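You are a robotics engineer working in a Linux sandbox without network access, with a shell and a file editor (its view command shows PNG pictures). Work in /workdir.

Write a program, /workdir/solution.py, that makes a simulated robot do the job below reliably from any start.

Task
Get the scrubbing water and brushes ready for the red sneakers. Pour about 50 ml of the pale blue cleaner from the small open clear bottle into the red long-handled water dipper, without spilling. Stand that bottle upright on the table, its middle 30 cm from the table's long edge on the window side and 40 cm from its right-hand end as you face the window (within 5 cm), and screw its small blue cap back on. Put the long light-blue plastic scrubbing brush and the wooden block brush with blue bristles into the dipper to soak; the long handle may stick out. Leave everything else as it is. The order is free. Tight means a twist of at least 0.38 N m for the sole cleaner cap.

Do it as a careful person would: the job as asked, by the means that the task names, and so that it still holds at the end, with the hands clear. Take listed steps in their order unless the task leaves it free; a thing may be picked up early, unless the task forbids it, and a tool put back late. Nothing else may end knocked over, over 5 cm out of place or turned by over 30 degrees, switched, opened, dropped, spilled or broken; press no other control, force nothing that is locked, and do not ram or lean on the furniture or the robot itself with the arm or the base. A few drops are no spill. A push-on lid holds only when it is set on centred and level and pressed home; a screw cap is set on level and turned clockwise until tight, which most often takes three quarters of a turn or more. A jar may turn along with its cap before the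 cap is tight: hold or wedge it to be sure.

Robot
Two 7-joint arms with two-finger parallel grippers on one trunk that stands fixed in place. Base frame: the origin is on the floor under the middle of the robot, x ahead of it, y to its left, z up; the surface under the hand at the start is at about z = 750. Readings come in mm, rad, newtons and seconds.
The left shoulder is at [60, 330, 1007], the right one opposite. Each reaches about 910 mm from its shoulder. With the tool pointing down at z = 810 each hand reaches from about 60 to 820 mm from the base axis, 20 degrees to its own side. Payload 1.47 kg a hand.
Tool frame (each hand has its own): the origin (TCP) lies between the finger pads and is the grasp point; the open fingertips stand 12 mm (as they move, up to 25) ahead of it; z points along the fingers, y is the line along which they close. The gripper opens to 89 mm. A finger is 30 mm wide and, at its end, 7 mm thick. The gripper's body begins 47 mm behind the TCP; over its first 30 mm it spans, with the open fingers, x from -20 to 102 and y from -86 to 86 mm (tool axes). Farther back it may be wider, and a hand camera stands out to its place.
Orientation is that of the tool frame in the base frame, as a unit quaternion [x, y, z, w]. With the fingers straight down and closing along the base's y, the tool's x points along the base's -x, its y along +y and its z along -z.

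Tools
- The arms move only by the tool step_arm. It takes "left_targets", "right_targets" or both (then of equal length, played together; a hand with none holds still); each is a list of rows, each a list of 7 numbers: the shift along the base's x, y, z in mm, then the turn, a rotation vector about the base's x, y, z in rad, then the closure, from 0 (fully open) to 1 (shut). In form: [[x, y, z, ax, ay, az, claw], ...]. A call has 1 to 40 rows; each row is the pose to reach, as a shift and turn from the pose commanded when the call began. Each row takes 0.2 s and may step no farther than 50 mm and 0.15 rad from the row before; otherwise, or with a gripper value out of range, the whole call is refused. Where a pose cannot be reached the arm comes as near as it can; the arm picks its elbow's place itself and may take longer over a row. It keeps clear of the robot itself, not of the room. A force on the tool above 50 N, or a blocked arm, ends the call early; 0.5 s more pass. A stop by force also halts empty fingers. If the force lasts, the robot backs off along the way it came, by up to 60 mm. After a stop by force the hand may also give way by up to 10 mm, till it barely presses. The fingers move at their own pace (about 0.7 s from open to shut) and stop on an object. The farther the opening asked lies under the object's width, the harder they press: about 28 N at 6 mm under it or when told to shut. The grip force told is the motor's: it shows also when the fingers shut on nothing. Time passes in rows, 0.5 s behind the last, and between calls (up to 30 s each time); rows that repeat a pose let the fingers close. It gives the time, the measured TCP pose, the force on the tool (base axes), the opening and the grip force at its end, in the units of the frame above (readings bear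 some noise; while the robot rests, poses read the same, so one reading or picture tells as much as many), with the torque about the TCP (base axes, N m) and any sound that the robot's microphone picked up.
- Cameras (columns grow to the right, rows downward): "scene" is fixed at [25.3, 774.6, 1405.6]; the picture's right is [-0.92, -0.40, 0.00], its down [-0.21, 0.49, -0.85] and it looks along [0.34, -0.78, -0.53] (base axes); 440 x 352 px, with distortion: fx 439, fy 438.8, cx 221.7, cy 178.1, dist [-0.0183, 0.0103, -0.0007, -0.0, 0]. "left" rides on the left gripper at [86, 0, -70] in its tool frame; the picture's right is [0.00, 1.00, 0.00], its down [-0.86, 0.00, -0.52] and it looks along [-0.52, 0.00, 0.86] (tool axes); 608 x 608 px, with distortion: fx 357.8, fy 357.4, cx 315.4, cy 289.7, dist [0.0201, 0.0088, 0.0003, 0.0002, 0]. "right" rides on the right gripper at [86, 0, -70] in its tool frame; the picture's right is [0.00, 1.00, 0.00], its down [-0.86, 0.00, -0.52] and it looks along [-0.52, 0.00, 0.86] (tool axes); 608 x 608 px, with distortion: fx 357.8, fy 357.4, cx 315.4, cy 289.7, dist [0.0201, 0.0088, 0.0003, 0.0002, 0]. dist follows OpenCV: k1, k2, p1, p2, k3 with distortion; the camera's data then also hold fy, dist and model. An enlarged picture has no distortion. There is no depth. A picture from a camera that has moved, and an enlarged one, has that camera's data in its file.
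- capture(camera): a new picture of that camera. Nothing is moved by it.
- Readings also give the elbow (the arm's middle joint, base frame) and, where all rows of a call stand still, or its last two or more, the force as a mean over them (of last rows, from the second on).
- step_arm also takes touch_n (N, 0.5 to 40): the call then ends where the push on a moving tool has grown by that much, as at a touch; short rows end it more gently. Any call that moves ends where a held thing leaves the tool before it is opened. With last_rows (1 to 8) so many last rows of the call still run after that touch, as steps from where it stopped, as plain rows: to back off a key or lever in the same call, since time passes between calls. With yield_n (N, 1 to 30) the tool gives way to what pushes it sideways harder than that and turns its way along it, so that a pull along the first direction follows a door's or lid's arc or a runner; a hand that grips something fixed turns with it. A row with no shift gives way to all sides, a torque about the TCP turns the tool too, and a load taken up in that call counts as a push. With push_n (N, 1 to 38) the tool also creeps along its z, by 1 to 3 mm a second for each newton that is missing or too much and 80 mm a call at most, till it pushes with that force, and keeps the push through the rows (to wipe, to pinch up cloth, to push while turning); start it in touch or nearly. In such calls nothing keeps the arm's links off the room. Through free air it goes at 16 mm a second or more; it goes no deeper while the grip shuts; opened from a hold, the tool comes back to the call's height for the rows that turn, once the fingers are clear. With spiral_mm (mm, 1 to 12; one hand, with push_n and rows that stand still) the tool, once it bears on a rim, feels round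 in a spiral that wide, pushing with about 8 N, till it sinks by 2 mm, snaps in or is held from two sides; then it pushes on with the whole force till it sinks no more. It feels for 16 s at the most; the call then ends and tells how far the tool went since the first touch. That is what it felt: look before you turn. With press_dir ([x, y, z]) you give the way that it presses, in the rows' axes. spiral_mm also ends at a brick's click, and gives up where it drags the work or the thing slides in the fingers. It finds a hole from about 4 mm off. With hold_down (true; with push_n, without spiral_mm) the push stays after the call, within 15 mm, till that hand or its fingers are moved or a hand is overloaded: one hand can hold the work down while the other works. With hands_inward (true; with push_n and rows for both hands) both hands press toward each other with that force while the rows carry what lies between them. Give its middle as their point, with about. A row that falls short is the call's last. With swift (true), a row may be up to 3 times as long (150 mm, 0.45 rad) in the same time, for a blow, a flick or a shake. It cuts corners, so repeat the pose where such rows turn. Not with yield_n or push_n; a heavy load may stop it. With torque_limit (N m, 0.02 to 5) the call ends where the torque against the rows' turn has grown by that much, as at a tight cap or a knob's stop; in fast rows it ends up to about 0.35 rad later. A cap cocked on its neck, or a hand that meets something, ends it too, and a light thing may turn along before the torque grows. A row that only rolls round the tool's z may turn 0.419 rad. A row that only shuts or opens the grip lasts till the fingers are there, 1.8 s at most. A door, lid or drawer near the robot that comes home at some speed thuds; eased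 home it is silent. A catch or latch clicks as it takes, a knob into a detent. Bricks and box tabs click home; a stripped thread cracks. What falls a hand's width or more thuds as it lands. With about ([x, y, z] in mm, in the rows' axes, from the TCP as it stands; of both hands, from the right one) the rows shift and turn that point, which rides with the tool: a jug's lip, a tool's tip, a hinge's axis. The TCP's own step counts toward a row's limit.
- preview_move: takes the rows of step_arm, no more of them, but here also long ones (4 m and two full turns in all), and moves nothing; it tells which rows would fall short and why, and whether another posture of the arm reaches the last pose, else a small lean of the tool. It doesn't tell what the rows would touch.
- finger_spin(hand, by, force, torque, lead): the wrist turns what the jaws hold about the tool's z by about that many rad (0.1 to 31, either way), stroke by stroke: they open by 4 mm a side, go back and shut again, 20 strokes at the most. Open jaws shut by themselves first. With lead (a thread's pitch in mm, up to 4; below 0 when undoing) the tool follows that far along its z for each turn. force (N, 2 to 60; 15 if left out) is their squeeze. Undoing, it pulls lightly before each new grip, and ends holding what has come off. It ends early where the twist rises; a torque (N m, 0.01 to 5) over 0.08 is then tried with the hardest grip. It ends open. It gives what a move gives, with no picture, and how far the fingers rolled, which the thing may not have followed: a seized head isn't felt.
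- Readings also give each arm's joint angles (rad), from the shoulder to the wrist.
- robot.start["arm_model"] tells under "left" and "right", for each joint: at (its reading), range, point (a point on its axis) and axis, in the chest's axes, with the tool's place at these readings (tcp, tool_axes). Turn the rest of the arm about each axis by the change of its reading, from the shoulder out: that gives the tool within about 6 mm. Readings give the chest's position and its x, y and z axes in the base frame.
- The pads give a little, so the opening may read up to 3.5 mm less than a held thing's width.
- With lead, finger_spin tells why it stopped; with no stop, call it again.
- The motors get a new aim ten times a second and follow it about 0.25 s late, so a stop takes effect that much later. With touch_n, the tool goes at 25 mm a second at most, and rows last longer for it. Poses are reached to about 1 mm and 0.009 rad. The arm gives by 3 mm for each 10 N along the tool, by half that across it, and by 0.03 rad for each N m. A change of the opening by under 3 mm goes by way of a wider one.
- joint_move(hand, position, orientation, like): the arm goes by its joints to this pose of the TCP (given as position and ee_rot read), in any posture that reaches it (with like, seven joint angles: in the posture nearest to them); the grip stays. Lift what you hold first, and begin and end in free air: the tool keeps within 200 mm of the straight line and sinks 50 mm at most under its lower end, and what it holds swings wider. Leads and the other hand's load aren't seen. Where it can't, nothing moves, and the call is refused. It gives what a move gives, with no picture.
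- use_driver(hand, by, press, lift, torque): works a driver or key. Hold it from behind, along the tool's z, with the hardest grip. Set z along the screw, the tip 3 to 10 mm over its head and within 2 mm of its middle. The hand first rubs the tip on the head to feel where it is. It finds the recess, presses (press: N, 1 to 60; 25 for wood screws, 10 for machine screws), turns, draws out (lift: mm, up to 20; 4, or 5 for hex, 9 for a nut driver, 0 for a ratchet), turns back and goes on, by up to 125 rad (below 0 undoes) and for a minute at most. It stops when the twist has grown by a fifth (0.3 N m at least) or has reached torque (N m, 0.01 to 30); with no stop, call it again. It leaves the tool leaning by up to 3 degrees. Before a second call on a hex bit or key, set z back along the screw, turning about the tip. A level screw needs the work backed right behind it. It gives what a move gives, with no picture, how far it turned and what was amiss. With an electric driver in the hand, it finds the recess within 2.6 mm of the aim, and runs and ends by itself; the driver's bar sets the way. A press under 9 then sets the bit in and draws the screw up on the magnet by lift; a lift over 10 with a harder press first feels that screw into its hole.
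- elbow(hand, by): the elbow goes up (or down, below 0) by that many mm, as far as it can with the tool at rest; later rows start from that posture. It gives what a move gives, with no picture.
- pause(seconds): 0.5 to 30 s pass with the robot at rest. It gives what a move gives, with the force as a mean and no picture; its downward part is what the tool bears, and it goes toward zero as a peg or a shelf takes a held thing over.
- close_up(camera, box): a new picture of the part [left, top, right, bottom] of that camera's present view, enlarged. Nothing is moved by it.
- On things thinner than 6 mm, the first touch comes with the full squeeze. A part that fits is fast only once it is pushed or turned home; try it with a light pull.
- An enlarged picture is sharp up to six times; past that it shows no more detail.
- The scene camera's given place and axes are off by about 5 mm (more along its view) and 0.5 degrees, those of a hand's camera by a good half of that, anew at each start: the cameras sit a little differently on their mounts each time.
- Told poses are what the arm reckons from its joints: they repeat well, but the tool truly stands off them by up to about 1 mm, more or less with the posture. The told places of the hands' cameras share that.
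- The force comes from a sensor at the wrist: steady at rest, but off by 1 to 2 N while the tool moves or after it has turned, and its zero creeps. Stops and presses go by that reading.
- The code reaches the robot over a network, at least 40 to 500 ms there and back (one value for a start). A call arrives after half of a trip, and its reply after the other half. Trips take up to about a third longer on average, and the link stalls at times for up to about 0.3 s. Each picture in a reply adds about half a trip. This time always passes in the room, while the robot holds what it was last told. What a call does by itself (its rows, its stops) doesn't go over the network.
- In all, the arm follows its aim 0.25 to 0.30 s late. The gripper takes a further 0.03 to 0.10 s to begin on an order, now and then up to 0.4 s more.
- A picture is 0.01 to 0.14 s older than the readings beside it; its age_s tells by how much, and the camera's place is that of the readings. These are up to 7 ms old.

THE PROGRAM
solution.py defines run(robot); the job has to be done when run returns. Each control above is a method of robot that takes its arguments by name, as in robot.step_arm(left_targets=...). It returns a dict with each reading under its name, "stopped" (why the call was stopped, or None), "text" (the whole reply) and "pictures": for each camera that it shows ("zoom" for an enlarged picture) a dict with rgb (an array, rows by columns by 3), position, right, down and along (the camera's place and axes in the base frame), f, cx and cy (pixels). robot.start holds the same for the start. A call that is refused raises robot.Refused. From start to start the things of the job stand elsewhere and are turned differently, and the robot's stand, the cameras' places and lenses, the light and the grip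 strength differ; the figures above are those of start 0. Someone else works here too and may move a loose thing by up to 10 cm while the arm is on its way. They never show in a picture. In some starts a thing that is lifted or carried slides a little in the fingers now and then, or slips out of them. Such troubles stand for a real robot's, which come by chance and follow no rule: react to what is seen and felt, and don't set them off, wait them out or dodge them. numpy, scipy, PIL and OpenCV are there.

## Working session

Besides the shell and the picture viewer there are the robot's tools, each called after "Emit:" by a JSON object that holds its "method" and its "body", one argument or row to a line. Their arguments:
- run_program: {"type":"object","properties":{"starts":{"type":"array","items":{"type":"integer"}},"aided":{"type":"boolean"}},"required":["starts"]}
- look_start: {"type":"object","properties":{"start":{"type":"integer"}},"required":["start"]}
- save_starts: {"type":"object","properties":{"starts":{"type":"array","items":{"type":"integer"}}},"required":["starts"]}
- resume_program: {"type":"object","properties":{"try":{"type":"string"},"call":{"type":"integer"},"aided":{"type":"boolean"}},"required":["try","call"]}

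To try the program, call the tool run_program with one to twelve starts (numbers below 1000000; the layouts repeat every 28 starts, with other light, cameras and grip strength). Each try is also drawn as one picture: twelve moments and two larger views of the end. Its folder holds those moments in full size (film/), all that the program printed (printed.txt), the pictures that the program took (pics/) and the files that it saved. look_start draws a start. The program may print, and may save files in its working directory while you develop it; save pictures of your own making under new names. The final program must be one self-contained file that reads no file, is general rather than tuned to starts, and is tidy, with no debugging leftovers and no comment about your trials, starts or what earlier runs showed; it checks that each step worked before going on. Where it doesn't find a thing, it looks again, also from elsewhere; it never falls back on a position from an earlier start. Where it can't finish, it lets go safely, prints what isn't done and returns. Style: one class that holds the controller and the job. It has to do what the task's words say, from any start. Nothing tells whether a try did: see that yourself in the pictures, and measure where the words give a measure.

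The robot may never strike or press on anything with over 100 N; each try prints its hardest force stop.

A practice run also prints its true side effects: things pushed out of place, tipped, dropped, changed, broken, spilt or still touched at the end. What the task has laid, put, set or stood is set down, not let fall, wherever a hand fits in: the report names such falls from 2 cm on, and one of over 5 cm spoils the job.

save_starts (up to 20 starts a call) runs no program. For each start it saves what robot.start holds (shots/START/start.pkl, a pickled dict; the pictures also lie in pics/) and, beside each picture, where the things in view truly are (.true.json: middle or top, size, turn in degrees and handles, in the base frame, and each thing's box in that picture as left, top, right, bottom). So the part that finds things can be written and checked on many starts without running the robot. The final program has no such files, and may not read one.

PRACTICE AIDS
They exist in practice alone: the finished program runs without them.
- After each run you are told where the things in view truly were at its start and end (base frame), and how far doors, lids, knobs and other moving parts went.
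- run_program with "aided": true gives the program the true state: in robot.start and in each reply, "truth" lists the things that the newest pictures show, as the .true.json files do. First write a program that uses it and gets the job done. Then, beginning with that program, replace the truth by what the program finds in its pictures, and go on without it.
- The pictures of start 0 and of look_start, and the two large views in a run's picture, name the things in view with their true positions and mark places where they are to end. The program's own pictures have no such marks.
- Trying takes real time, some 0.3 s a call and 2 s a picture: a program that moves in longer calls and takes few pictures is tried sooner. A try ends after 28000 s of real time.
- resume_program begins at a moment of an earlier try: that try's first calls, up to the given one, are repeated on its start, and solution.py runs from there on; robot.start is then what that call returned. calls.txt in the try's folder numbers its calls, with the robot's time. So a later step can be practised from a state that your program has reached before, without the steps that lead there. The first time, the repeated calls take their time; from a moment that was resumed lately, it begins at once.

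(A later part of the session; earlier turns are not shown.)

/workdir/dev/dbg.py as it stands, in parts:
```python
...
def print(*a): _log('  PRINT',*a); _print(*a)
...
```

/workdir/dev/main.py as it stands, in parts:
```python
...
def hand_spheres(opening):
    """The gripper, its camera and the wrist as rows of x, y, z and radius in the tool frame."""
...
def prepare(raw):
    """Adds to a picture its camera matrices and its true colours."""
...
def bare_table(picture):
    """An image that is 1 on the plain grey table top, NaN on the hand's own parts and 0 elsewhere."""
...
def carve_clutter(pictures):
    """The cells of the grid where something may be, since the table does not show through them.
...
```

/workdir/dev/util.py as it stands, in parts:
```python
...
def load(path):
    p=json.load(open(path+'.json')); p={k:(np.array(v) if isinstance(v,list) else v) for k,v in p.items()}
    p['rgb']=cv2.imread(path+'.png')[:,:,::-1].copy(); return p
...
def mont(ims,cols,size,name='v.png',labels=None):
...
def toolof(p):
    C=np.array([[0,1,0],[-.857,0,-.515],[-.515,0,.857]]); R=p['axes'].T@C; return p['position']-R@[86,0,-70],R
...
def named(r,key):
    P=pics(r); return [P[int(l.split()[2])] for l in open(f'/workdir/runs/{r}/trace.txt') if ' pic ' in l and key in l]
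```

```bash
cd /workdir/dev; cat tr.sh; sh tr.sh 024_start103 1 110 210
```

```text
# tr.sh run from to
sed 's/, /,/g; s/<module>\///; s/\.0\([],]\)/\1/g; s/stopped in row/row/; s/ hand): the /) /' /workdir/runs/$1/trace.txt | grep -v "preview every\| pic " | awk -v a=$2 -v b=$3 '/^[0-9]/{n=$1} n>=a&&n<=b' | cut -c1-${4:-190}
3 4.8 rest/go_to/choose l [350.2,210.6,1150] F [0.7,1.3,1.3] T [-0.07,0.18,-0.14] w 88.8 0.1 q [0.2,-1,0,2.4,0.2,1.2,-0.4]  
     choose [0] (0.0s)
     rate_routes ([0,0,0],[0.4,-0.2,0,1.9,-0,0.9,0]) (0.0s)
4 9.3 survey/go_to/choose r [560.2,-130.2,1149.9] F [1.8,1.6,-0.8] T [-0.22,0.17,-0.11] w 88.8 0.0 q [0.5,-0.2,-0,1.9,-0.3,0.9,0.6]  
     choose [0] (0.0s)
     rate_routes ([0,0,0],[-0.3,-0.2,-0,1.9,0.4,1,-0.8]) (0.0s)
6 12.7 survey/go_to/choose r [559.4,-440.7,1149.7] F [1.9,1.7,-1] T [-0.23,0.17,-0.13] w 88.8 0.1 q [-0.3,-0.3,0,2,0.2,0.9,-0.3]  
     choose [0] (0.0s)
     rate_routes ([0,0.1,0.3],[0.6,-0.3,-0.1,2,-0.1,0.9,0.2]) (0.0s)
8 15.9 survey/go_to/choose l [520.1,99.4,1149.8] F [0.9,0.9,1.2] T [-0.08,0.21,-0.1] w 88.8 0.0 q [0.4,-0.2,0.2,1.9,-0.3,1,0.7]  
     choose [0] (0.0s)
     rate_routes ([0,0,0],[0.1,-0.9,0,2.4,0.4,1.3,-0.9]) (0.0s)
10 19.2 survey/go_to/choose l [350,210.1,1149.8] F [0.7,0.8,1.5] T [0,0.2,-0.11] w 88.8 0.0 q [0.2,-1,0,2.4,0.2,1.2,-0.4]  
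     choose [0] (0.0s)
     survey ({'bottle': {'at': [583.4,-154.4,750],'foot': [583.4,-154.4,743],'share': 1.0},'cap': {'at': [472.1,-227.9,750],'foot': [472.1,-227.9,750],'share': 1,'hollow': 0.0},'dipper': {'at': [360.7,11.9,750]
     rate_routes ([0,0,0],[-0.2,-0.8,0,2.3,0.7,1.8,-1.7]) (0.0s)
12 22.8 watch/go_to/choose l [288.9,208.9,1150.3] F [1,1.1,1.1] T [0.01,0.17,-0.16] w 88.8 0.1 q [-0.1,-1,-0,2.5,0.7,1.6,-1.3]  
     choose [0] (0.1s)
     still_there ('dipper',True,{'at': [362.4,10.3,750],'foot': [362.4,10.3,750],'share': 0.94}) (0.1s)
     rate_routes ([0.8,0.9,1.4,1.6],[-0.1,-0.1,-0.2,2.3,1.3,1.2,-2.1]) (0.6s)
14 27.3 pour_cleaner/approach/choose r [534.4,-234.2,1059.5] F [0.5,0.8,-0.7] T [0.05,-0.03,0.01] w 88.8 0.1 q [0.1,-0.3,-0.3,2.4,1.4,1,-2.1]  
     choose [58.5,50] (0.7s)
16 29.5 pour_cleaner/approach/move r [534.6,-234.5,910.4] F [0.6,1.3,-0.6] T [0.02,-0.02,0.01] w 72.0 0.1 q [0.1,0.1,-0.3,2.5,1.7,1.1,-2.5]  
     still_there ('bottle',True,{'at': [581.2,-155.2,750],'foot': [581.2,-155.2,752.5],'share': 1.0}) (0.1s)
18 31.6 pour_cleaner/approach/move r [532.6,-236.3,834.7] F [0.9,1,-0.8] T [0.04,0,0.04] w 72.0 0.1 q [0.1,0.3,-0.4,2.4,1.8,1.2,-2.7]  
     still_there ('bottle',True,{'at': [581.2,-154.4,750],'foot': [581.2,-154.4,750.8],'share': 0.93}) (0.1s)
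     see_level 73.25 (0.1s)
     see_level 73.25 (0.1s)
20 34.8 pour_cleaner/lift_bottle/move r [580.8,-153.4,799.2] F [0.9,1.1,-1.3] T [0.09,-0.04,0.05] w 72.0 0.1 q [0.2,0.5,-0.2,2.3,2,1.1,-2.7]  
21 36.9 lift_bottle/take/grip r [580.6,-153.5,799.7] F [0.9,1.1,-1] T [0.06,-0.03,0.04] w 42.4 27.6 q [0.2,0.5,-0.2,2.3,2,1.1,-2.7]  
     see_slide ('bottle',[-0.5,1.8,2.6,-0.2,-0.1],0.85) (0.4s)
23 40.8 pour_cleaner/lift_bottle/move r [580.6,-153.7,989.3] F [0.7,1.3,-0.9] T [0.04,-0.04,-0.01] w 0.0 22.6 q [0.3,0,-0.2,2.3,1.7,0.9,-2.3] STOP row 8 (right) held thing left the tool; the commanded pose is n
  PRINT Mishap: the bottle slipped out of the right hand.
24 41.9 clear_hands/clear_hand/grip l [289.1,209,1150.2] F [0.6,0.9,1.3] T [0.04,0.14,-0.12] w 88.8 0.2 q [-0.1,-1,-0,2.5,0.7,1.6,-1.3]  
25 43.2 clear_hand/rise/move r [581.2,-154.4,1059.8] F [0.6,1.2,-1] T [0.05,-0.03,-0.01] w 0.0 22.2 q [0.3,-0.1,-0.2,2.3,1.6,0.8,-2]  
26 45.0 clear_hands/clear_hand/grip r [580.8,-153.8,1060.3] F [0.6,1,-0.9] T [0.06,-0.04,0] w 88.8 0.1 q [0.3,-0.1,-0.2,2.3,1.6,0.8,-2]  
     rate_routes ([0,0,0],[0.1,-0.9,0,2.4,0.4,1.3,-0.9]) (0.0s)
29 48.6 rest/go_to/choose l [349.9,210.1,1149.6] F [0.6,1,0.8] T [-0.06,0.15,-0.13] w 88.8 0.1 q [0.2,-1,0,2.4,0.2,1.2,-0.4]  
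     choose [0] (0.1s)
     rate_routes ([0,0,0],[0.4,-0.2,0,1.9,-0,0.9,0]) (0.0s)
30 52.8 survey/go_to/choose r [560.5,-130.4,1149.9] F [1.9,1.7,-1] T [-0.23,0.17,-0.13] w 88.8 0.1 q [0.4,-0.2,0,1.9,-0.3,0.9,0.6]  
     choose [0] (0.1s)
     rate_routes ([0,0,0],[-0.3,-0.2,-0,1.9,0.4,1,-0.8]) (0.0s)
32 56.0 survey/go_to/choose r [559.7,-440.5,1149.7] F [2,1.6,-0.9] T [-0.22,0.19,-0.12] w 88.8 0.1 q [-0.3,-0.3,0,2,0.2,0.9,-0.3]  
     choose [0] (0.1s)
     rate_routes ([0,0.1,0.3],[0.6,-0.3,-0.1,2,-0.1,0.9,0.2]) (0.0s)
34 59.4 survey/go_to/choose l [520.1,100,1150] F [0.7,0.7,0.9] T [-0.05,0.18,-0.09] w 88.8 0.0 q [0.4,-0.2,0.2,1.9,-0.3,1,0.7]  
     choose [0] (0.1s)
     rate_routes ([0,0,0],[0.1,-0.9,0,2.4,0.4,1.3,-0.9]) (0.0s)
36 62.9 survey/go_to/choose l [349.4,210.2,1149.6] F [0.8,0.8,1.4] T [0,0.22,-0.12] w 88.8 0.1 q [0.2,-1,0,2.4,0.2,1.2,-0.4]  
     choose [0] (0.1s)
     survey ({'bottle': {'at': [572.3,-139.8,750],'foot': [572.3,-139.8,757],'share': 1.0},'cap': {'at': [472,-227.8,750],'foot': [472,-227.8,750],'share': 1,'hollow': 0.0},'dipper': {'at': [361.1,12,750],'foot
     rate_routes ([0,0,0],[-0.2,-0.8,0,2.3,0.7,1.8,-1.7]) (0.0s)
38 66.5 watch/go_to/choose l [289.5,208.8,1150.2] F [0.8,1.2,1] T [0,0.15,-0.14] w 88.8 0.1 q [-0.1,-1,-0,2.5,0.7,1.6,-1.3]  
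     choose [0] (0.1s)
     still_there ('dipper',True,{'at': [362.3,10.2,750],'foot': [362.3,10.2,750],'share': 0.94}) (0.1s)
     rate_routes ([13.8,13.9,15.3,22.7],[0.1,0,-0.4,2.1,1.3,1.4,-2.1]) (0.7s)
40 71.1 pour_cleaner/approach/choose r [550.3,-230.8,1059.7] F [0.6,0.7,-1.1] T [0.1,0,0.06] w 88.8 0.0 q [-0.1,0,-0.2,2.1,1.3,1.4,-2.1]  
     choose [76.4,25] (0.7s)
42 73.3 pour_cleaner/approach/move r [550.3,-231.6,910.2] F [0.5,0.8,-1] T [0.1,-0.01,0.04] w 72.0 0.0 q [-0.1,0.3,-0.2,2.2,1.4,1.3,-2.5]  
     still_there ('bottle',True,{'at': [569.2,-141.8,750],'foot': [569.2,-141.8,751.7],'share': 1.0}) (0.1s)
44 75.5 pour_cleaner/approach/move r [546.8,-233.2,834.8] F [0.5,0.8,-0.9] T [0.08,0,0.03] w 72.0 0.0 q [-0.1,0.5,-0.2,2.2,1.4,1.3,-2.6]  
     still_there ('bottle',True,{'at': [569.3,-141.3,750],'foot': [569.3,-141.3,751],'share': 0.97}) (0.1s)
     see_level 72.75 (0.1s)
46 78.5 pour_cleaner/lift_bottle/move r [568.8,-140.4,799.3] F [0.5,0.9,-0.7] T [0.05,0,0.03] w 72.0 0.0 q [0,0.6,-0,2.1,1.6,1.2,-2.7]  
47 80.6 lift_bottle/take/grip r [568.8,-141,799.7] F [0.4,0.9,-0.9] T [0.08,0.02,0.05] w 43.2 28.1 q [0,0.6,-0,2.1,1.6,1.2,-2.7]  
     see_slide ('bottle',[-0.8,1.2,1.2,-0.1,-0.4],0.9) (0.0s)
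49 83.9 pour_cleaner/lift_bottle/move r [568.9,-141,989.3] F [0.4,1.1,-1.9] T [0.05,0,0.02] w 43.2 27.7 q [0,0.1,-0.1,2.2,1.4,1.2,-2.2]  
     see_slide ('bottle',[-1.1,0.9,1.1,-0.3,-0.5],0.82) (0.3s)
     rate_routes ([0.4,0.5,0.5,0.5],[0,0.1,-0,2.2,1.4,1.2,-2.2]) (0.1s)
52 88.1 pour/choose/move r [370.8,-62.3,990.4] F [0.2,0.5,-2.1] T [0.1,0.03,0.05] w 43.2 28.1 q [0.1,-0.2,0,2.6,1.4,1.3,-2.3]  
     choose [96.5] (0.2s)
     see_slide ('bottle',[-0.9,0.5,0.9,-0.1,-0.3],0.9) (0.0s)
     still_there ('dipper',True,{'at': [362.4,10.3,750],'foot': [362.4,10.3,750],'share': 0.94}) (0.1s)
55 93.4 pour_cleaner/pour/move r [374.9,-91.8,913.6] F [1.5,1.3,-1.7] T [-0.18,0.22,0.04] w 43.2 27.8 q [0.1,-0.3,0.5,2.4,0.3,0.9,-1.3]  
     see_slide ('bottle',[-0.6,1.2,2.1,-0.2,-0.5],0.96) (0.0s)
     still_there ('dipper',True,{'at': [362.3,10.3,750],'foot': [362.3,10.3,750],'share': 0.96}) (0.1s)
58 98.4 pour_cleaner/pour/move r [373.6,-90.7,911.4] F [1.8,1.4,-1.6] T [-0.22,0.25,-0.07] w 43.2 27.3 q [0,-0.1,0.7,2.3,-0.1,1.1,-0.9]  
     see_slide ('bottle',[-0.1,1,2.7,-0.2,-0.6],0.88) (0.0s)
60 107.5 pour_cleaner/pour/move r [370.9,-62.1,988.3] F [0.3,0.5,-1.5] T [0.08,0.03,0.06] w 43.2 27.4 q [0.2,-0.2,-0,2.6,1.4,1.3,-2.3]  
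     rate_routes ([74.4,87.5,94.4,164.3],[0.2,-0.2,-0,2.6,1.4,1.3,-2.3]) (0.1s)
62 120.5 choose/move/move r [610.4,-214.8,988.2] F [0.4,0.5,-1] T [0,0.02,0.01] w 43.2 26.8 q [0,0.1,-0.2,2.2,1.6,1,-2.2]  
     choose [59.8] (0.2s)
     see_slide ('bottle',[-0.5,1.2,2.3,-0.3,-0.1],0.83) (0.5s)
64 127.8 stand_bottle/move/move r [610.5,-215.3,859.2] F [0,-0.1,-0.6] T [0,0.01,0.02] w 42.9 25.9 q [0,0.4,-0.1,2.2,1.8,1.1,-2.6]  
     see_slide ('bottle',[-1.4,1.7,2.2,-0.1,-0.2],0.82) (0.4s)
66 134.2 stand_bottle/set_down/move r [610.5,-215.4,799.6] F [0.2,0,0] T [-0.01,0,-0.01] w 42.9 26.6 q [-0,0.6,-0.1,2.1,1.8,1.1,-2.7] STOP row 22 (right) force on the tool changed by as much as was asked; the c
     see_slide ('bottle',[-1.3,1.4,1.3,-0,-0.5],0.89) (0.0s)
68 136.5 stand_bottle/let_go/grip r [610.4,-215.4,799.5] F [0,0.1,0] T [-0.02,-0.01,-0.01] w 72.0 0.1 q [-0,0.6,-0.1,2.1,1.8,1.1,-2.7]  
69 141.4 stand_bottle/move/move r [562.8,-294.9,834.9] F [-0.4,2.9,0.2] T [-0.07,0,0.08] w 71.2 0.0 q [-0.1,0.4,-0.2,2.3,1.6,1.3,-2.6]  
     still_there ('bottle',True,{'at': [608.6,-214.8,750],'foot': [608.6,-214.8,750.8],'share': 1.0}) (0.1s)
     see_level 37.75 (0.1s)
  PRINT Poured about 49 ml of the cleaner.
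     rate_routes ([0,0,0],[-0.5,0.2,-0,1.3,0.6,1.9,-2]) (0.0s)
71 152.4 rise/move/move r [562.6,-296.5,1059.9] F [-0.1,0,0] T [0.01,-0.01,-0.02] w 72.0 0.0 q [-0.1,-0.1,-0.2,2.2,1.3,1.2,-2.1]  
72 154.2 watch/go_to/choose r [537,-412.9,1150.1] F [0.6,0.3,-0.2] T [-0.02,0.07,0.03] w 72.0 0.0 q [-0.2,0,-0.3,1.6,0.7,1.6,-1.7]  
     choose [0] (0.1s)
     still_there ('bottle',True,{'at': [607.4,-217.2,750],'foot': [607.4,-217.2,757],'share': 1.0}) (0.3s)
     rate_routes ([0.5,0.5,0.5,0.5],[0.2,-0.2,0,2,0,1.4,-1.1]) (0.7s)
74 157.9 pick_cap/approach/choose r [471.9,-228,1060] F [0,-0.4,0.8] T [0.09,0,-0.02] w 72.0 0.0 q [0.2,-0.2,0.1,2,0,1.4,-2.4]  
75 preview right hand would fall short: row 8 (row 8: joint 7 at its end (1 is at the shoulder); short by 0.0 mm and 0.314 rad; another posture of the arm reaches the last pose)
76 159.8 pick_cap/approach/choose r [472,-227.9,1060] F [0.3,-0.3,0.6] T [0.05,0.04,-0.01] w 72.0 0.0 q [0.1,-0.2,0.1,2,0,1.4,-2.1]  
77 preview right hand would fall short: row 8 (row 8: joint 7 at its end (1 is at the shoulder); short by 0.0 mm and 0.314 rad; another posture of the arm reaches the last pose)
78 161.9 pick_cap/approach/choose r [472.1,-228.3,1060] F [-0.4,-0.8,0.8] T [0.13,-0.06,-0.02] w 72.0 0.0 q [0.3,-0.2,-0,2,-0,1.4,-2.6]  
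79 preview right hand would fall short: row 7,8 (row 7: joint 7 at its end (1 is at the shoulder); short by 1.0 mm and 1.885 rad; another posture of the arm reaches the last pose)
80 164.3 pick_cap/approach/choose r [472.2,-228.2,1060] F [0.6,0,0.5] T [0,0.09,-0.01] w 72.0 0.0 q [0.2,-0.2,0,2,0,1.4,-1.9]  
81 preview right hand would fall short: row 8 (row 8: joint 7 at its end (1 is at the shoulder); short by 0.0 mm and 0.314 rad; another posture of the arm reaches the last pose)
82 167.6 pick_cap/approach/choose r [472.1,-228,1059.9] F [1.8,0.7,0.1] T [-0.11,0.27,-0.02] w 72.0 0.1 q [0.3,-0.2,-0,2,-0,1.4,-0.3]  
     choose [120,-90] (0.8s)
84 169.9 pick_cap/approach/move r [471.5,-227.8,920.4] F [1.7,0.7,0.3] T [-0.1,0.24,-0.02] w 52.0 0.1 q [0.3,-0.1,-0,2.3,-0,0.9,-0.3]  
     still_there ('cap',True,{'at': [470.5,-227.1,750],'foot': [470.5,-227.1,750],'share': 1,'hollow': 0.0}) (0.0s)
86 172.1 pick_cap/approach/move r [470.6,-227,825] F [1.7,0.7,0.1] T [-0.11,0.25,-0.02] w 52.0 0.1 q [0.3,0.1,-0,2.4,0,0.7,-0.3]  
     still_there ('cap',True,{'at': [470.7,-227.1,750],'foot': [470.7,-227.1,750],'share': 1,'hollow': 0.0}) (0.0s)
88 174.1 pick_cap/reach_down/move r [470.4,-227.3,819.7] F [1.6,0.6,0.1] T [-0.09,0.22,-0.01] w 52.0 0.0 q [0.3,0.1,-0,2.4,0,0.6,-0.3]  
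89 176.8 pick_cap/reach_down/move r [471.6,-226.7,776.3] F [0.1,0.3,-0.1] T [-0.04,0.02,0] w 52.0 0.0 q [0.3,0.2,-0,2.4,0,0.5,-0.3]  
90 178.9 close_bottle/pick_cap/grip r [471.2,-226.9,776.2] F [0,0.1,-0.2] T [-0.02,0.01,-0.01] w 30.1 8.5 q [0.3,0.2,-0,2.4,0,0.5,-0.3]  
91 180.2 close_bottle/pick_cap/grip r [471.2,-226.9,776.2] F [0.1,0.1,-0.1] T [-0.03,0.01,-0.01] w 46.4 0.1 q [0.3,0.2,-0,2.4,0,0.5,-0.3]  
92 183.7 close_bottle/pick_cap/move r [471.4,-226.4,775.5] F [-1.1,-0.4,0.2] T [0.08,-0.15,0] w 46.4 0.1 q [0,0.2,0.2,2.4,-0.1,0.5,-1.8]  
93 185.3 pick_cap/take/grip r [471.5,-226.8,775.9] F [-1.1,-0.7,0.2] T [0.11,-0.15,-0.01] w 29.6 28.0 q [0,0.2,0.2,2.4,-0.1,0.5,-1.8]  
     see_slide ('cap',[-2,0.9,-3.3,0.6,2.9],0.75) (0.3s)
95 188.6 close_bottle/pick_cap/move r [470.1,-227.3,966.3] F [-1.2,-0.9,0.6] T [0.15,-0.17,-0.01] w 29.1 28.0 q [0,-0.2,0.2,2.2,0,1.1,-1.9]  
96 191.2 close_bottle/centre_on_bottle/move r [607.7,-216.5,933.1] F [-0.8,-0.2,-0.2] T [0.03,-0.08,-0.01] w 29.1 28.3 q [0.1,0.3,0.2,1.7,-0.1,1.1,-0.9]  
     still_there ('bottle',True,{'at': [609.3,-214.1,750],'foot': [609.3,-214.1,752.3],'share': 1.0}) (0.1s)
98 195.4 close_bottle/centre_on_bottle/move r [609.3,-214.5,933.8] F [0,0.3,-0.1] T [-0.04,0.01,-0.01] w 29.1 27.5 q [0.2,0.3,-0,1.7,0,1.1,0.6]  
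     still_there ('bottle',True,{'at': [612,-215,750],'foot': [612,-215,752],'share': 1.0}) (0.4s)
     centre_on_bottle {'at': [610.2,-215.9,750]} (0.8s)
     see_slide ('cap',[-2.8,1.9,-0.4,-1.1,0.5],0.97) (0.1s)
101 198.7 close_bottle/seat_cap/move r [610.2,-216.5,898.6] F [0.1,0.1,-0.1] T [-0.03,0,0] w 29.1 27.7 q [0.2,0.4,-0,1.8,0,1,0.6]  
102 199.9 close_bottle/seat_cap/move r [610.7,-214.9,893.1] F [-0.1,-0.1,-0.1] T [-0.01,-0.02,-0.01] w 29.1 28.2 q [0.2,0.4,-0,1.8,0,1,0.6]  
103 201.9 close_bottle/seat_cap/move r [610.3,-215.1,889.4] F [-0.3,-0.2,0.7] T [0.01,0.01,0.01] w 29.1 28.0 q [0.2,0.4,-0,1.8,0,1,0.6] STOP row 6 (right) force on the tool changed by as much as was asked; the 
     see_slide ('cap',[-3.1,2.4,-1,-0,0.1],0.92) (0.1s)
105 204.0 close_bottle/seat_cap/feel_rim r [611.2,-215.3,889] F [-1.3,-0.4,6.8] T [-0.09,0.04,0] w 29.1 27.6 q [0.2,0.4,-0,1.8,0,1,0.6]  
106 205.4 close_bottle/seat_cap/feel_rim r [611.2,-215.3,889] F [-1.4,-0.3,6.8] T [-0.11,0.01,0] w 29.1 28.0 q [0.2,0.4,-0,1.8,0,1,0.6]  
107 206.7 close_bottle/seat_cap/feel_rim r [611.2,-215.3,889] F [-1.4,-0.4,6.7] T [-0.09,0.02,0] w 29.1 27.7 q [0.2,0.4,-0,1.8,0,1,0.6]  
108 208.1 close_bottle/seat_cap/feel_rim r [610.2,-215.9,890.8] F [0.1,0,-0.1] T [0,0.02,0] w 29.1 28.1 q [0.2,0.4,-0,1.8,0,1,0.6]  
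109 209.4 close_bottle/seat_cap/feel_rim r [610.1,-215.9,890.9] F [0,0,-0.2] T [0,0,0] w 29.1 28.0 q [0.2,0.4,-0,1.8,0,1,0.6]  
110 210.8 close_bottle/seat_cap/feel_rim r [610.1,-215.9,890.9] F [0,-0.1,-0.2] T [0.02,0,0] w 29.1 27.5 q [0.2,0.4,-0,1.8,0,1,0.6]  
     feel_rim [0.17,-0.98,0] (0.0s)
```

View /workdir/runs/024_start103/film.png

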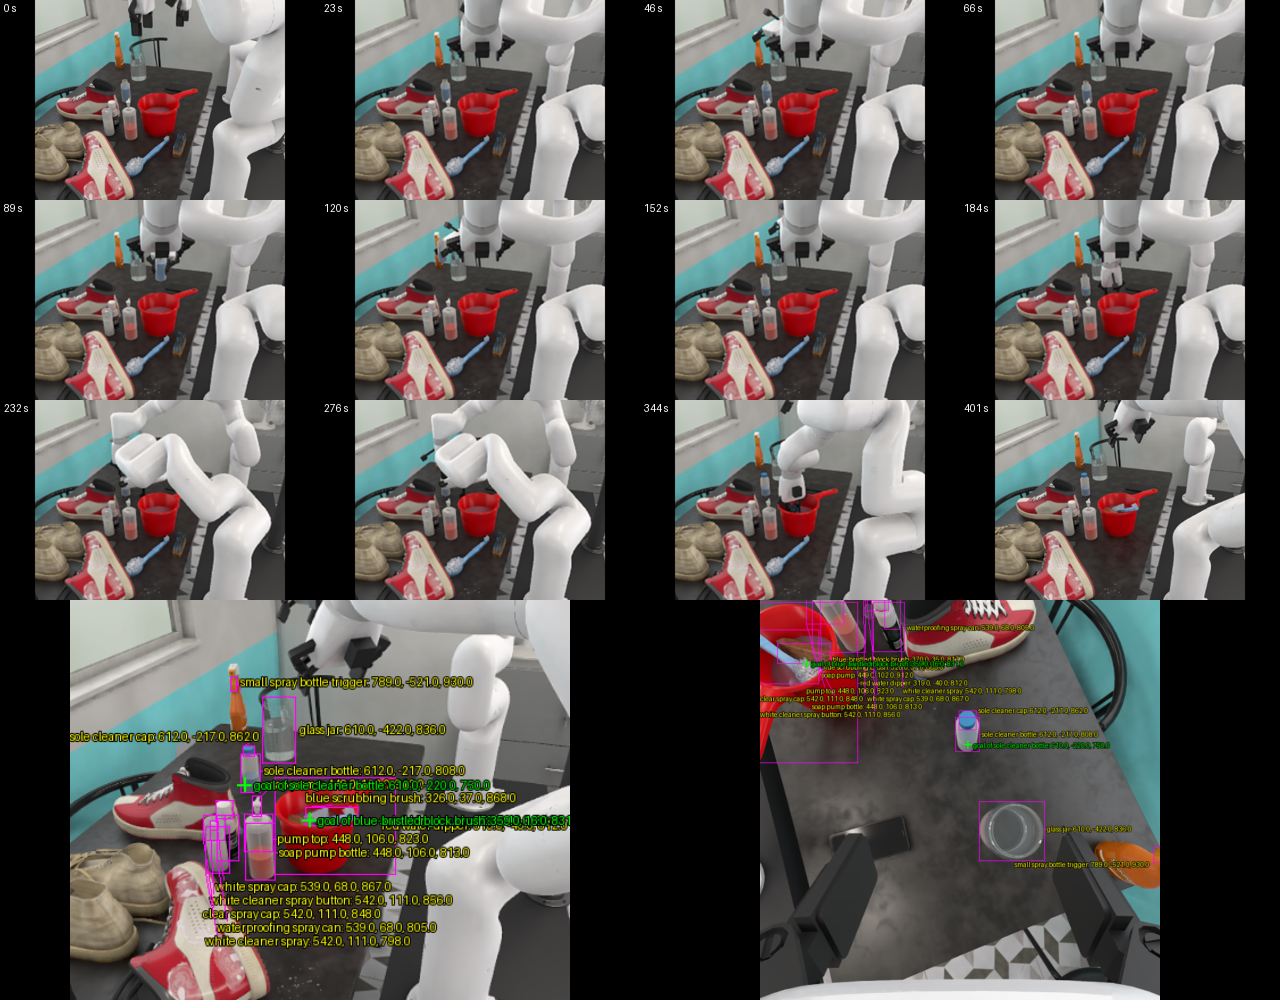

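```bash
cd /workdir/dev; cat util.py; ls; ls ../runs/024_start103/pics | head -40
```

```text
import json, pickle, numpy as np, glob, os
def truth(s):
    T={}
    for c in ('scene','left','right'):
        for t in json.load(open(f'/workdir/shots/{s}/pics/000_{c}.true.json'))['things']:
            T.setdefault(t['name'],dict(t)).setdefault('cams',[]).append(c)
    return T
def start(s): return pickle.load(open(f'/workdir/shots/{s}/start.pkl','rb'))
import cv2
def load(path):
    p=json.load(open(path+'.json')); p={k:(np.array(v) if isinstance(v,list) else v) for k,v in p.items()}
    p['rgb']=cv2.imread(path+'.png')[:,:,::-1].copy(); return p
def KD(p): return np.array([[p['f'],0,p['cx']],[0,p.get('fy',p['f']),p['cy']],[0,0,1.]]),np.array(p.get('dist',np.zeros(5)),float)
def proj(p,X):
    X=np.atleast_2d(np.asarray(X,float)); R=np.array([p['right'],p['down'],p['along']]); c=(X-p['position'])@R.T
    K,D=KD(p); return cv2.projectPoints(c,np.zeros(3),np.zeros(3),K,D)[0][:,0]
def rays(p,uv):
    K,D=KD(p); n=cv2.undistortPoints(np.asarray(uv,float).reshape(-1,1,2),K,D)[:,0]
    R=np.array([p['right'],p['down'],p['along']]); d=np.c_[n,np.ones(len(n))]@R; return d/np.linalg.norm(d,axis=1)[:,None]
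def onz(p,uv,z):
    d=rays(p,uv); return p['position']+d*((z-p['position'][2])/d[:,2])[:,None]
def plane_view(p,o,ex,ey,xr,yr,res):
    xs=np.arange(*xr,res); ys=np.arange(*yr,res)[::-1]
    G=np.asarray(o,float)+xs[None,:,None]*np.asarray(ex,float)+ys[:,None,None]*np.asarray(ey,float)
    uv=proj(p,G.reshape(-1,3)).reshape(len(ys),len(xs),2).astype(np.float32)
    return cv2.remap(p['rgb'],uv[...,0],uv[...,1],cv2.INTER_CUBIC),xs,ys
def grid(im,xs,ys,step=10):
    im=im.copy(); o=im.copy()
    for v in np.arange(np.ceil(xs[0]/step)*step,xs[-1],step):
        i=int(np.argmin(abs(xs-v))); cv2.line(o,(i,0),(i,len(ys)),(255,255,0),1); cv2.putText(im,'%d'%v,(i+1,10),0,0.33,(255,255,0),1);cv2.putText(o,'%d'%v,(i+1,10),0,0.33,(255,255,0),1)
    for v in np.arange(np.ceil(ys[-1]/step)*step,ys[0],step):
        i=int(np.argmin(abs(ys-v))); cv2.line(o,(0,i),(len(xs),i),(255,255,0),1); cv2.putText(im,'%d'%v,(0,i-1),0,0.33,(255,255,0),1);cv2.putText(o,'%d'%v,(0,i-1),0,0.33,(255,255,0),1)
    return cv2.addWeighted(im,0.75,o,0.25,0)
def save(n,im): cv2.imwrite('/workdir/dev/'+n,im[:,:,::-1] if im.ndim==3 else im)
def hcat(ims):
    h=max(i.shape[0] for i in ims); return np.hstack([np.pad(i,((0,h-i.shape[0]),(0,0),(0,0))) for i in ims])
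def vcat(ims):
    w=max(i.shape[1] for i in ims); return np.vstack([np.pad(i,((0,0),(0,w-i.shape[1]),(0,0))) for i in ims])
def pics(run):
    return [f[:-4] for f in sorted(glob.glob(f'/workdir/runs/{run}/pics/*.png')) if not os.path.basename(f).startswith('000')]
def runs(prefix): return sorted((os.path.basename(d) for d in glob.glob(f'/workdir/runs/{prefix}*')),key=lambda r:(r[:3],int(r.split('start')[1])))
def mont(ims,cols,size,name='v.png',labels=None):
    out=[]
    for i,im in enumerate(ims):
        if im.ndim==2: im=np.dstack([im]*3)
        im=np.clip(im,0,255).astype(np.uint8); s=size/max(im.shape[:2]); im=cv2.resize(im,None,fx=s,fy=s,interpolation=cv2.INTER_AREA if s<1 else cv2.INTER_CUBIC)
        c=np.zeros((size,size,3),np.uint8); c[:im.shape[0],:im.shape[1]]=im[:size,:size]
        if labels: cv2.putText(c,labels[i],(3,12),0,0.42,(255,255,0),1)
        out.append(c)
    while len(out)%cols: out.append(np.zeros_like(out[0]))
    save(name,np.vstack([np.hstack(out[i:i+cols]) for i in range(0,len(out),cols)]))
def toolof(p):
    C=np.array([[0,1,0],[-.857,0,-.515],[-.515,0,.857]]); R=p['axes'].T@C; return p['position']-R@[86,0,-70],R
OFF={}
for ks,o in (((0,9,18),(0,0)),((1,14,16,17,19,20,24,26,27),(-50,0)),((2,4,5),(0,50)),((3,10,13,21),(-50,50)),((6,7,8,11,15,23),(-50,-50)),((12,22),(0,-50)),((25,),(50,0))):
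    for k in ks: OFF[k]=np.array(o)
def off(r): return OFF[int(r.split('start')[1])%28]
def named(r,key):
    P=pics(r); return [P[int(l.split()[2])] for l in open(f'/workdir/runs/{r}/trace.txt') if ' pic ' in l and key in l]
base.py
build.sh
dbg.py
e.py
ed.py
fake.py
fp.py
kin.py
m1.py
m2.py
m3.py
m_left.png
m_right.png
m_scene.png
main.py
mont.py
mv.py
sc.py
sm.py
src
st.py
t.py
t1.py
t10.py
t2.py
t3.py
t4.py
t5.py
t6.py
t7.py
t8.py
t9.py
tc.py
tr.sh
tv.py
tw.py
util.py
v.png
x1.py
x2.py
x3.py
x4.py
000_left.json
000_left.png
000_right.json
000_right.png
000_scene.json
000_scene.png
001_right.json
001_right.png
002_left.json
002_left.png
006_right.json
006_right.png
008_right.json
008_right.png
011_left.json
011_left.png
013_left.json
013_left.png
016_left.json
016_left.png
021_right.json
021_right.png
023_right.json
023_right.png
027_right.json
027_right.png
033_right.json
033_right.png
034_left.json
034_left.png
039_right.json
039_right.png
041_right.json
041_right.png
044_left.json
044_left.png
046_left.json
046_left.png
049_left.json
049_left.png
```

```bash
cd /workdir/dev; sh tr.sh 024_start105 10 62 200 | grep -v "rate_routes\|choose \["
```

```text
10 16.0 survey/go_to/choose l [349.9,209.8,1149.7] F [0.8,0.5,0.1] T [-0.02,0.13,-0.09] w 88.9 0.2 q [0.2,-1,0,2.4,0.2,1.2,-0.4]  
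     survey ({'bottle': {'at': [555.4,-55.2,750],'foot': [555.4,-55.2,757],'share': 1.0},'cap': {'at': [467,-180.2,750],'foot': [467,-180.2,750],'share': 1,'hollow': 0.0},'dipper': {'at': [360.1,62.9,
12 19.3 watch/go_to/choose l [288.7,260.6,1150] F [0.7,0.6,-0.3] T [-0.07,0.1,-0.1] w 88.9 0.0 q [-0.5,-1,0,2.4,0.7,1.8,-1.6]  
     still_there ('dipper',True,{'at': [361.4,61,750],'foot': [361.4,61,750],'share': 0.94}) (0.1s)
14 23.2 pour_cleaner/approach/choose r [521.6,-142.6,1059.7] F [1.4,-1.4,-1.5] T [0.26,-0.01,0.28] w 88.9 0.0 q [0.3,-0.2,-0.2,2.4,1.4,1,-2.1]  
16 24.9 pour_cleaner/approach/move r [522.3,-144,910.2] F [1.3,-1.5,-1.2] T [0.21,0,0.25] w 72.0 0.1 q [0.3,0.1,-0.3,2.4,1.7,1.1,-2.5]  
     still_there ('bottle',True,{'at': [556.7,-54.2,750],'foot': [556.7,-54.2,749.8],'share': 1.0}) (0.1s)
18 26.3 pour_cleaner/approach/move r [523.1,-141.1,834.3] F [1.5,-1.1,-1.3] T [0.2,0.02,0.25] w 72.0 0.1 q [0.3,0.4,-0.3,2.4,1.8,1.2,-2.7]  
     still_there ('bottle',True,{'at': [557.2,-53.2,750],'foot': [557.2,-53.2,749],'share': 0.88}) (0.1s)
     see_level 73.5 (0.1s)
     see_level 73.5 (0.1s)
20 28.8 pour_cleaner/lift_bottle/move r [556.8,-53.1,800.1] F [1.3,-1,-1.6] T [0.25,-0.01,0.22] w 72.0 0.1 q [0.4,0.5,-0.2,2.2,2,1.1,-2.7]  
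21 30.6 lift_bottle/take/grip r [556.5,-53.2,800.3] F [1.1,-0.9,-1.3] T [0.2,-0.01,0.22] w 42.4 28.1 q [0.4,0.5,-0.2,2.2,2,1.1,-2.7]  
     see_slide ('bottle',[-1.2,-0.5,-0.7,0,-0.4],0.99) (0.0s)
23 33.2 pour_cleaner/lift_bottle/move r [557.4,-53.3,990.5] F [1.5,-1.3,-2.7] T [0.26,0,0.27] w 42.4 27.8 q [0.4,0.1,-0.2,2.2,1.7,0.9,-2.3]  
     see_slide ('bottle',[-2.5,-0.5,-5.8,0.1,-1.6],0.94) (0.3s)
26 36.5 pour/choose/move r [372,-9.5,994.3] F [1.6,-1.6,-2.5] T [0.26,0.12,0.2] w 42.4 27.9 q [0.4,-0.2,-0.1,2.5,1.4,1.2,-2.3]  
     see_slide ('bottle',[-3.1,-0.6,-5.6,0.1,-1.6],0.97) (0.0s)
     still_there ('dipper',True,{'at': [361.5,61,750],'foot': [361.5,61,750],'share': 0.94}) (0.1s)
29 40.7 pour_cleaner/pour/move r [377.3,-34,915.3] F [1.3,0.4,-2.5] T [-0.04,0.22,0.03] w 42.4 27.2 q [0.4,-0.1,0.3,2.3,0.2,0.8,-1.1]  
     see_slide ('bottle',[-2.2,-0.7,-4.9,0.1,-1.5],1.0) (0.0s)
     still_there ('dipper',True,{'at': [361.6,61.1,750],'foot': [361.6,61.1,750],'share': 0.96}) (0.1s)
32 44.7 pour_cleaner/pour/move r [376.9,-35.2,910.9] F [1.5,1.1,-2.3] T [-0.21,0.21,-0.04] w 42.4 27.8 q [0.5,0.1,0.4,2.1,-0.2,1.1,-0.8]  
     see_slide ('bottle',[-2.5,-0.3,-4.2,0.2,-1.5],0.93) (0.0s)
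34 53.1 pour_cleaner/pour/move r [372.2,-9.5,993.5] F [1.3,-1.5,-2.1] T [0.25,0.1,0.15] w 42.4 27.2 q [0.4,-0.2,-0.1,2.5,1.4,1.2,-2.3]  
36 56.1 stand_bottle/choose/move r [609.4,-165.8,994.8] F [1.1,-0.8,-1.7] T [0.13,-0.02,0.19] w 42.4 27.8 q [0.3,0,-0.2,2.3,1.9,0.7,-2.3]  
     see_slide ('bottle',[-2.6,0.3,-4.8,-0,-1],0.81) (0.3s)
38 58.4 pour_cleaner/stand_bottle/move r [609.5,-165.1,864.1] F [1.1,-0.9,-2.2] T [0.19,-0.05,0.22] w 42.4 27.5 q [0.3,0.3,-0.3,2.3,2.2,0.9,-2.6]  
     see_slide ('bottle',[-2.9,0,-5.9,0.2,-1.5],0.96) (0.0s)
40 63.9 stand_bottle/set_down/move r [610.4,-164.9,805.7] F [-0.1,-0.1,0.1] T [0,0.02,0.01] w 42.4 26.8 q [0.3,0.5,-0.2,2.2,2.2,1,-2.7] STOP row 22 (right) force on the tool changed by as much as was 
     see_slide ('bottle',[-2.9,-0.1,-5.8,0.2,-1.5],0.99) (0.0s)
42 65.3 stand_bottle/let_go/grip r [609.4,-164.9,805.6] F [-0.1,0.2,0] T [-0.02,0,-0.03] w 71.5 0.0 q [0.3,0.5,-0.2,2.2,2.2,1,-2.7]  
43 66.8 pour_cleaner/stand_bottle/move r [547.5,-236.3,833.9] F [0.2,0.2,0.1] T [-0.02,0.02,-0.01] w 71.5 0.0 q [0.2,0.3,-0.3,2.5,2,1.1,-2.7]  
     still_there ('bottle',True,{'at': [610.7,-165.9,750],'foot': [610.7,-165.9,748.6],'share': 1.0}) (0.1s)
     see_level 42.25 (0.1s)
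45 69.2 pour_cleaner/lift_bottle/move r [611.5,-165.4,800.1] F [0.4,0,-0.2] T [0,0,0.03] w 71.5 0.0 q [0.3,0.5,-0.2,2.2,2.2,1,-2.7]  
46 71.0 lift_bottle/take/grip r [610.9,-166.5,800.2] F [0.3,0.1,-0.3] T [0.02,-0.02,0.01] w 42.4 27.8 q [0.3,0.5,-0.2,2.2,2.2,1.1,-2.7]  
     see_slide ('bottle',[-1.6,-1.2,-1.2,-0.1,-0.2],0.93) (0.4s)
48 74.1 pour_cleaner/lift_bottle/move r [610.9,-165,990.3] F [-0.2,-0.1,-0.6] T [0,0,-0.03] w 42.4 28.3 q [0.3,0,-0.2,2.3,1.9,0.7,-2.3]  
     see_slide ('bottle',[-1.6,-0.9,-0.9,-0.1,-0.3],0.79) (0.4s)
51 77.8 pour/choose/move r [372.3,-11.8,989.9] F [0.2,-0.8,-0.5] T [0.02,0,-0.01] w 42.4 27.9 q [0.4,-0.2,-0.1,2.5,1.4,1.2,-2.3]  
     see_slide ('bottle',[-3.2,-1.6,-2.8,-0.2,-1.2],0.94) (0.4s)
     still_there ('dipper',True,{'at': [361.5,61,750],'foot': [361.5,61,750],'share': 0.94}) (0.1s)
54 82.4 pour_cleaner/pour/move r [377.3,-37.9,914] F [0.3,1.4,-0.7] T [-0.21,0.05,0] w 42.4 28.2 q [0.4,-0.1,0.3,2.3,0.2,0.8,-1.2]  
     see_slide ('bottle',[-3.1,-1.1,-2.3,-0.1,-1.2],1.0) (0.0s)
     still_there ('dipper',True,{'at': [361.5,61.1,750],'foot': [361.5,61.1,750],'share': 0.94}) (0.1s)
57 86.5 pour_cleaner/pour/move r [376.8,-37.9,911.1] F [0.2,2.1,-0.3] T [-0.28,0.03,-0.04] w 42.4 27.8 q [0.5,0.1,0.4,2.1,-0.2,1.1,-0.8]  
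     see_slide ('bottle',[-2.7,-1.2,-2.2,0.1,-1.3],0.9) (0.4s)
59 95.2 pour_cleaner/pour/move r [372.6,-10.8,989.9] F [0.3,-0.6,-0.4] T [0.01,0,0] w 42.9 27.8 q [0.4,-0.2,-0.1,2.5,1.4,1.2,-2.3]  
61 98.3 stand_bottle/choose/move r [609,-166.6,990] F [0,0.3,-0.6] T [-0.03,0.01,-0.04] w 42.9 27.7 q [0.3,0,-0.2,2.3,1.9,0.8,-2.3]  
     see_slide ('bottle',[2,-0.6,-1.3,0.1,2],0.81) (0.4s)
```

```bash
cd /workdir/dev; cat > c1.py <<'E'
import sys
from util import *
import main as M
def prep(path):
    p=M.prepare(load(path)); pos,R=toolof(p); s=M.hand_spheres(88.7); s[:,:3]=pos+s[:,:3]@R.T; p['hand']=s; p['bare']=M.bare_table(p); return p
def hmap(c):
    h=(c*np.arange(1,c.shape[2]+1)).max(2)*12
    return cv2.resize(cv2.applyColorMap(h.astype(np.uint8),cv2.COLORMAP_JET)[::-1,::-1,::-1],None,fx=4,fy=4,interpolation=cv2.INTER_NEAREST)
if __name__=='__main__':
    r=sys.argv[1]; P=named(r,'survey'); print(P)
    ims=[]
    for k in range(0,len(P),6):
        Q=[prep(p) for p in P[k:k+6]]
        for q in Q:
            im=q['rgb'].copy(); im[q['bare']>0.5]=im[q['bare']>0.5]//2+np.array([0,90,0],np.uint8); ims.append(im)
        ims.append(hmap(M.carve_clutter(Q))); ims.append(hmap(M.carve_clutter(Q[2:])))
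    mont(ims,4,380)
E
python c1.py 024_start103
```

```text
['/workdir/runs/024_start103/pics/001_right', '/workdir/runs/024_start103/pics/002_left', '/workdir/runs/024_start103/pics/006_right', '/workdir/runs/024_start103/pics/008_right', '/workdir/runs/024_start103/pics/011_left', '/workdir/runs/024_start103/pics/013_left', '/workdir/runs/024_start103/pics/033_right', '/workdir/runs/024_start103/pics/034_left', '/workdir/runs/024_start103/pics/039_right', '/workdir/runs/024_start103/pics/041_right', '/workdir/runs/024_start103/pics/044_left', '/workdir/runs/024_start103/pics/046_left']
```

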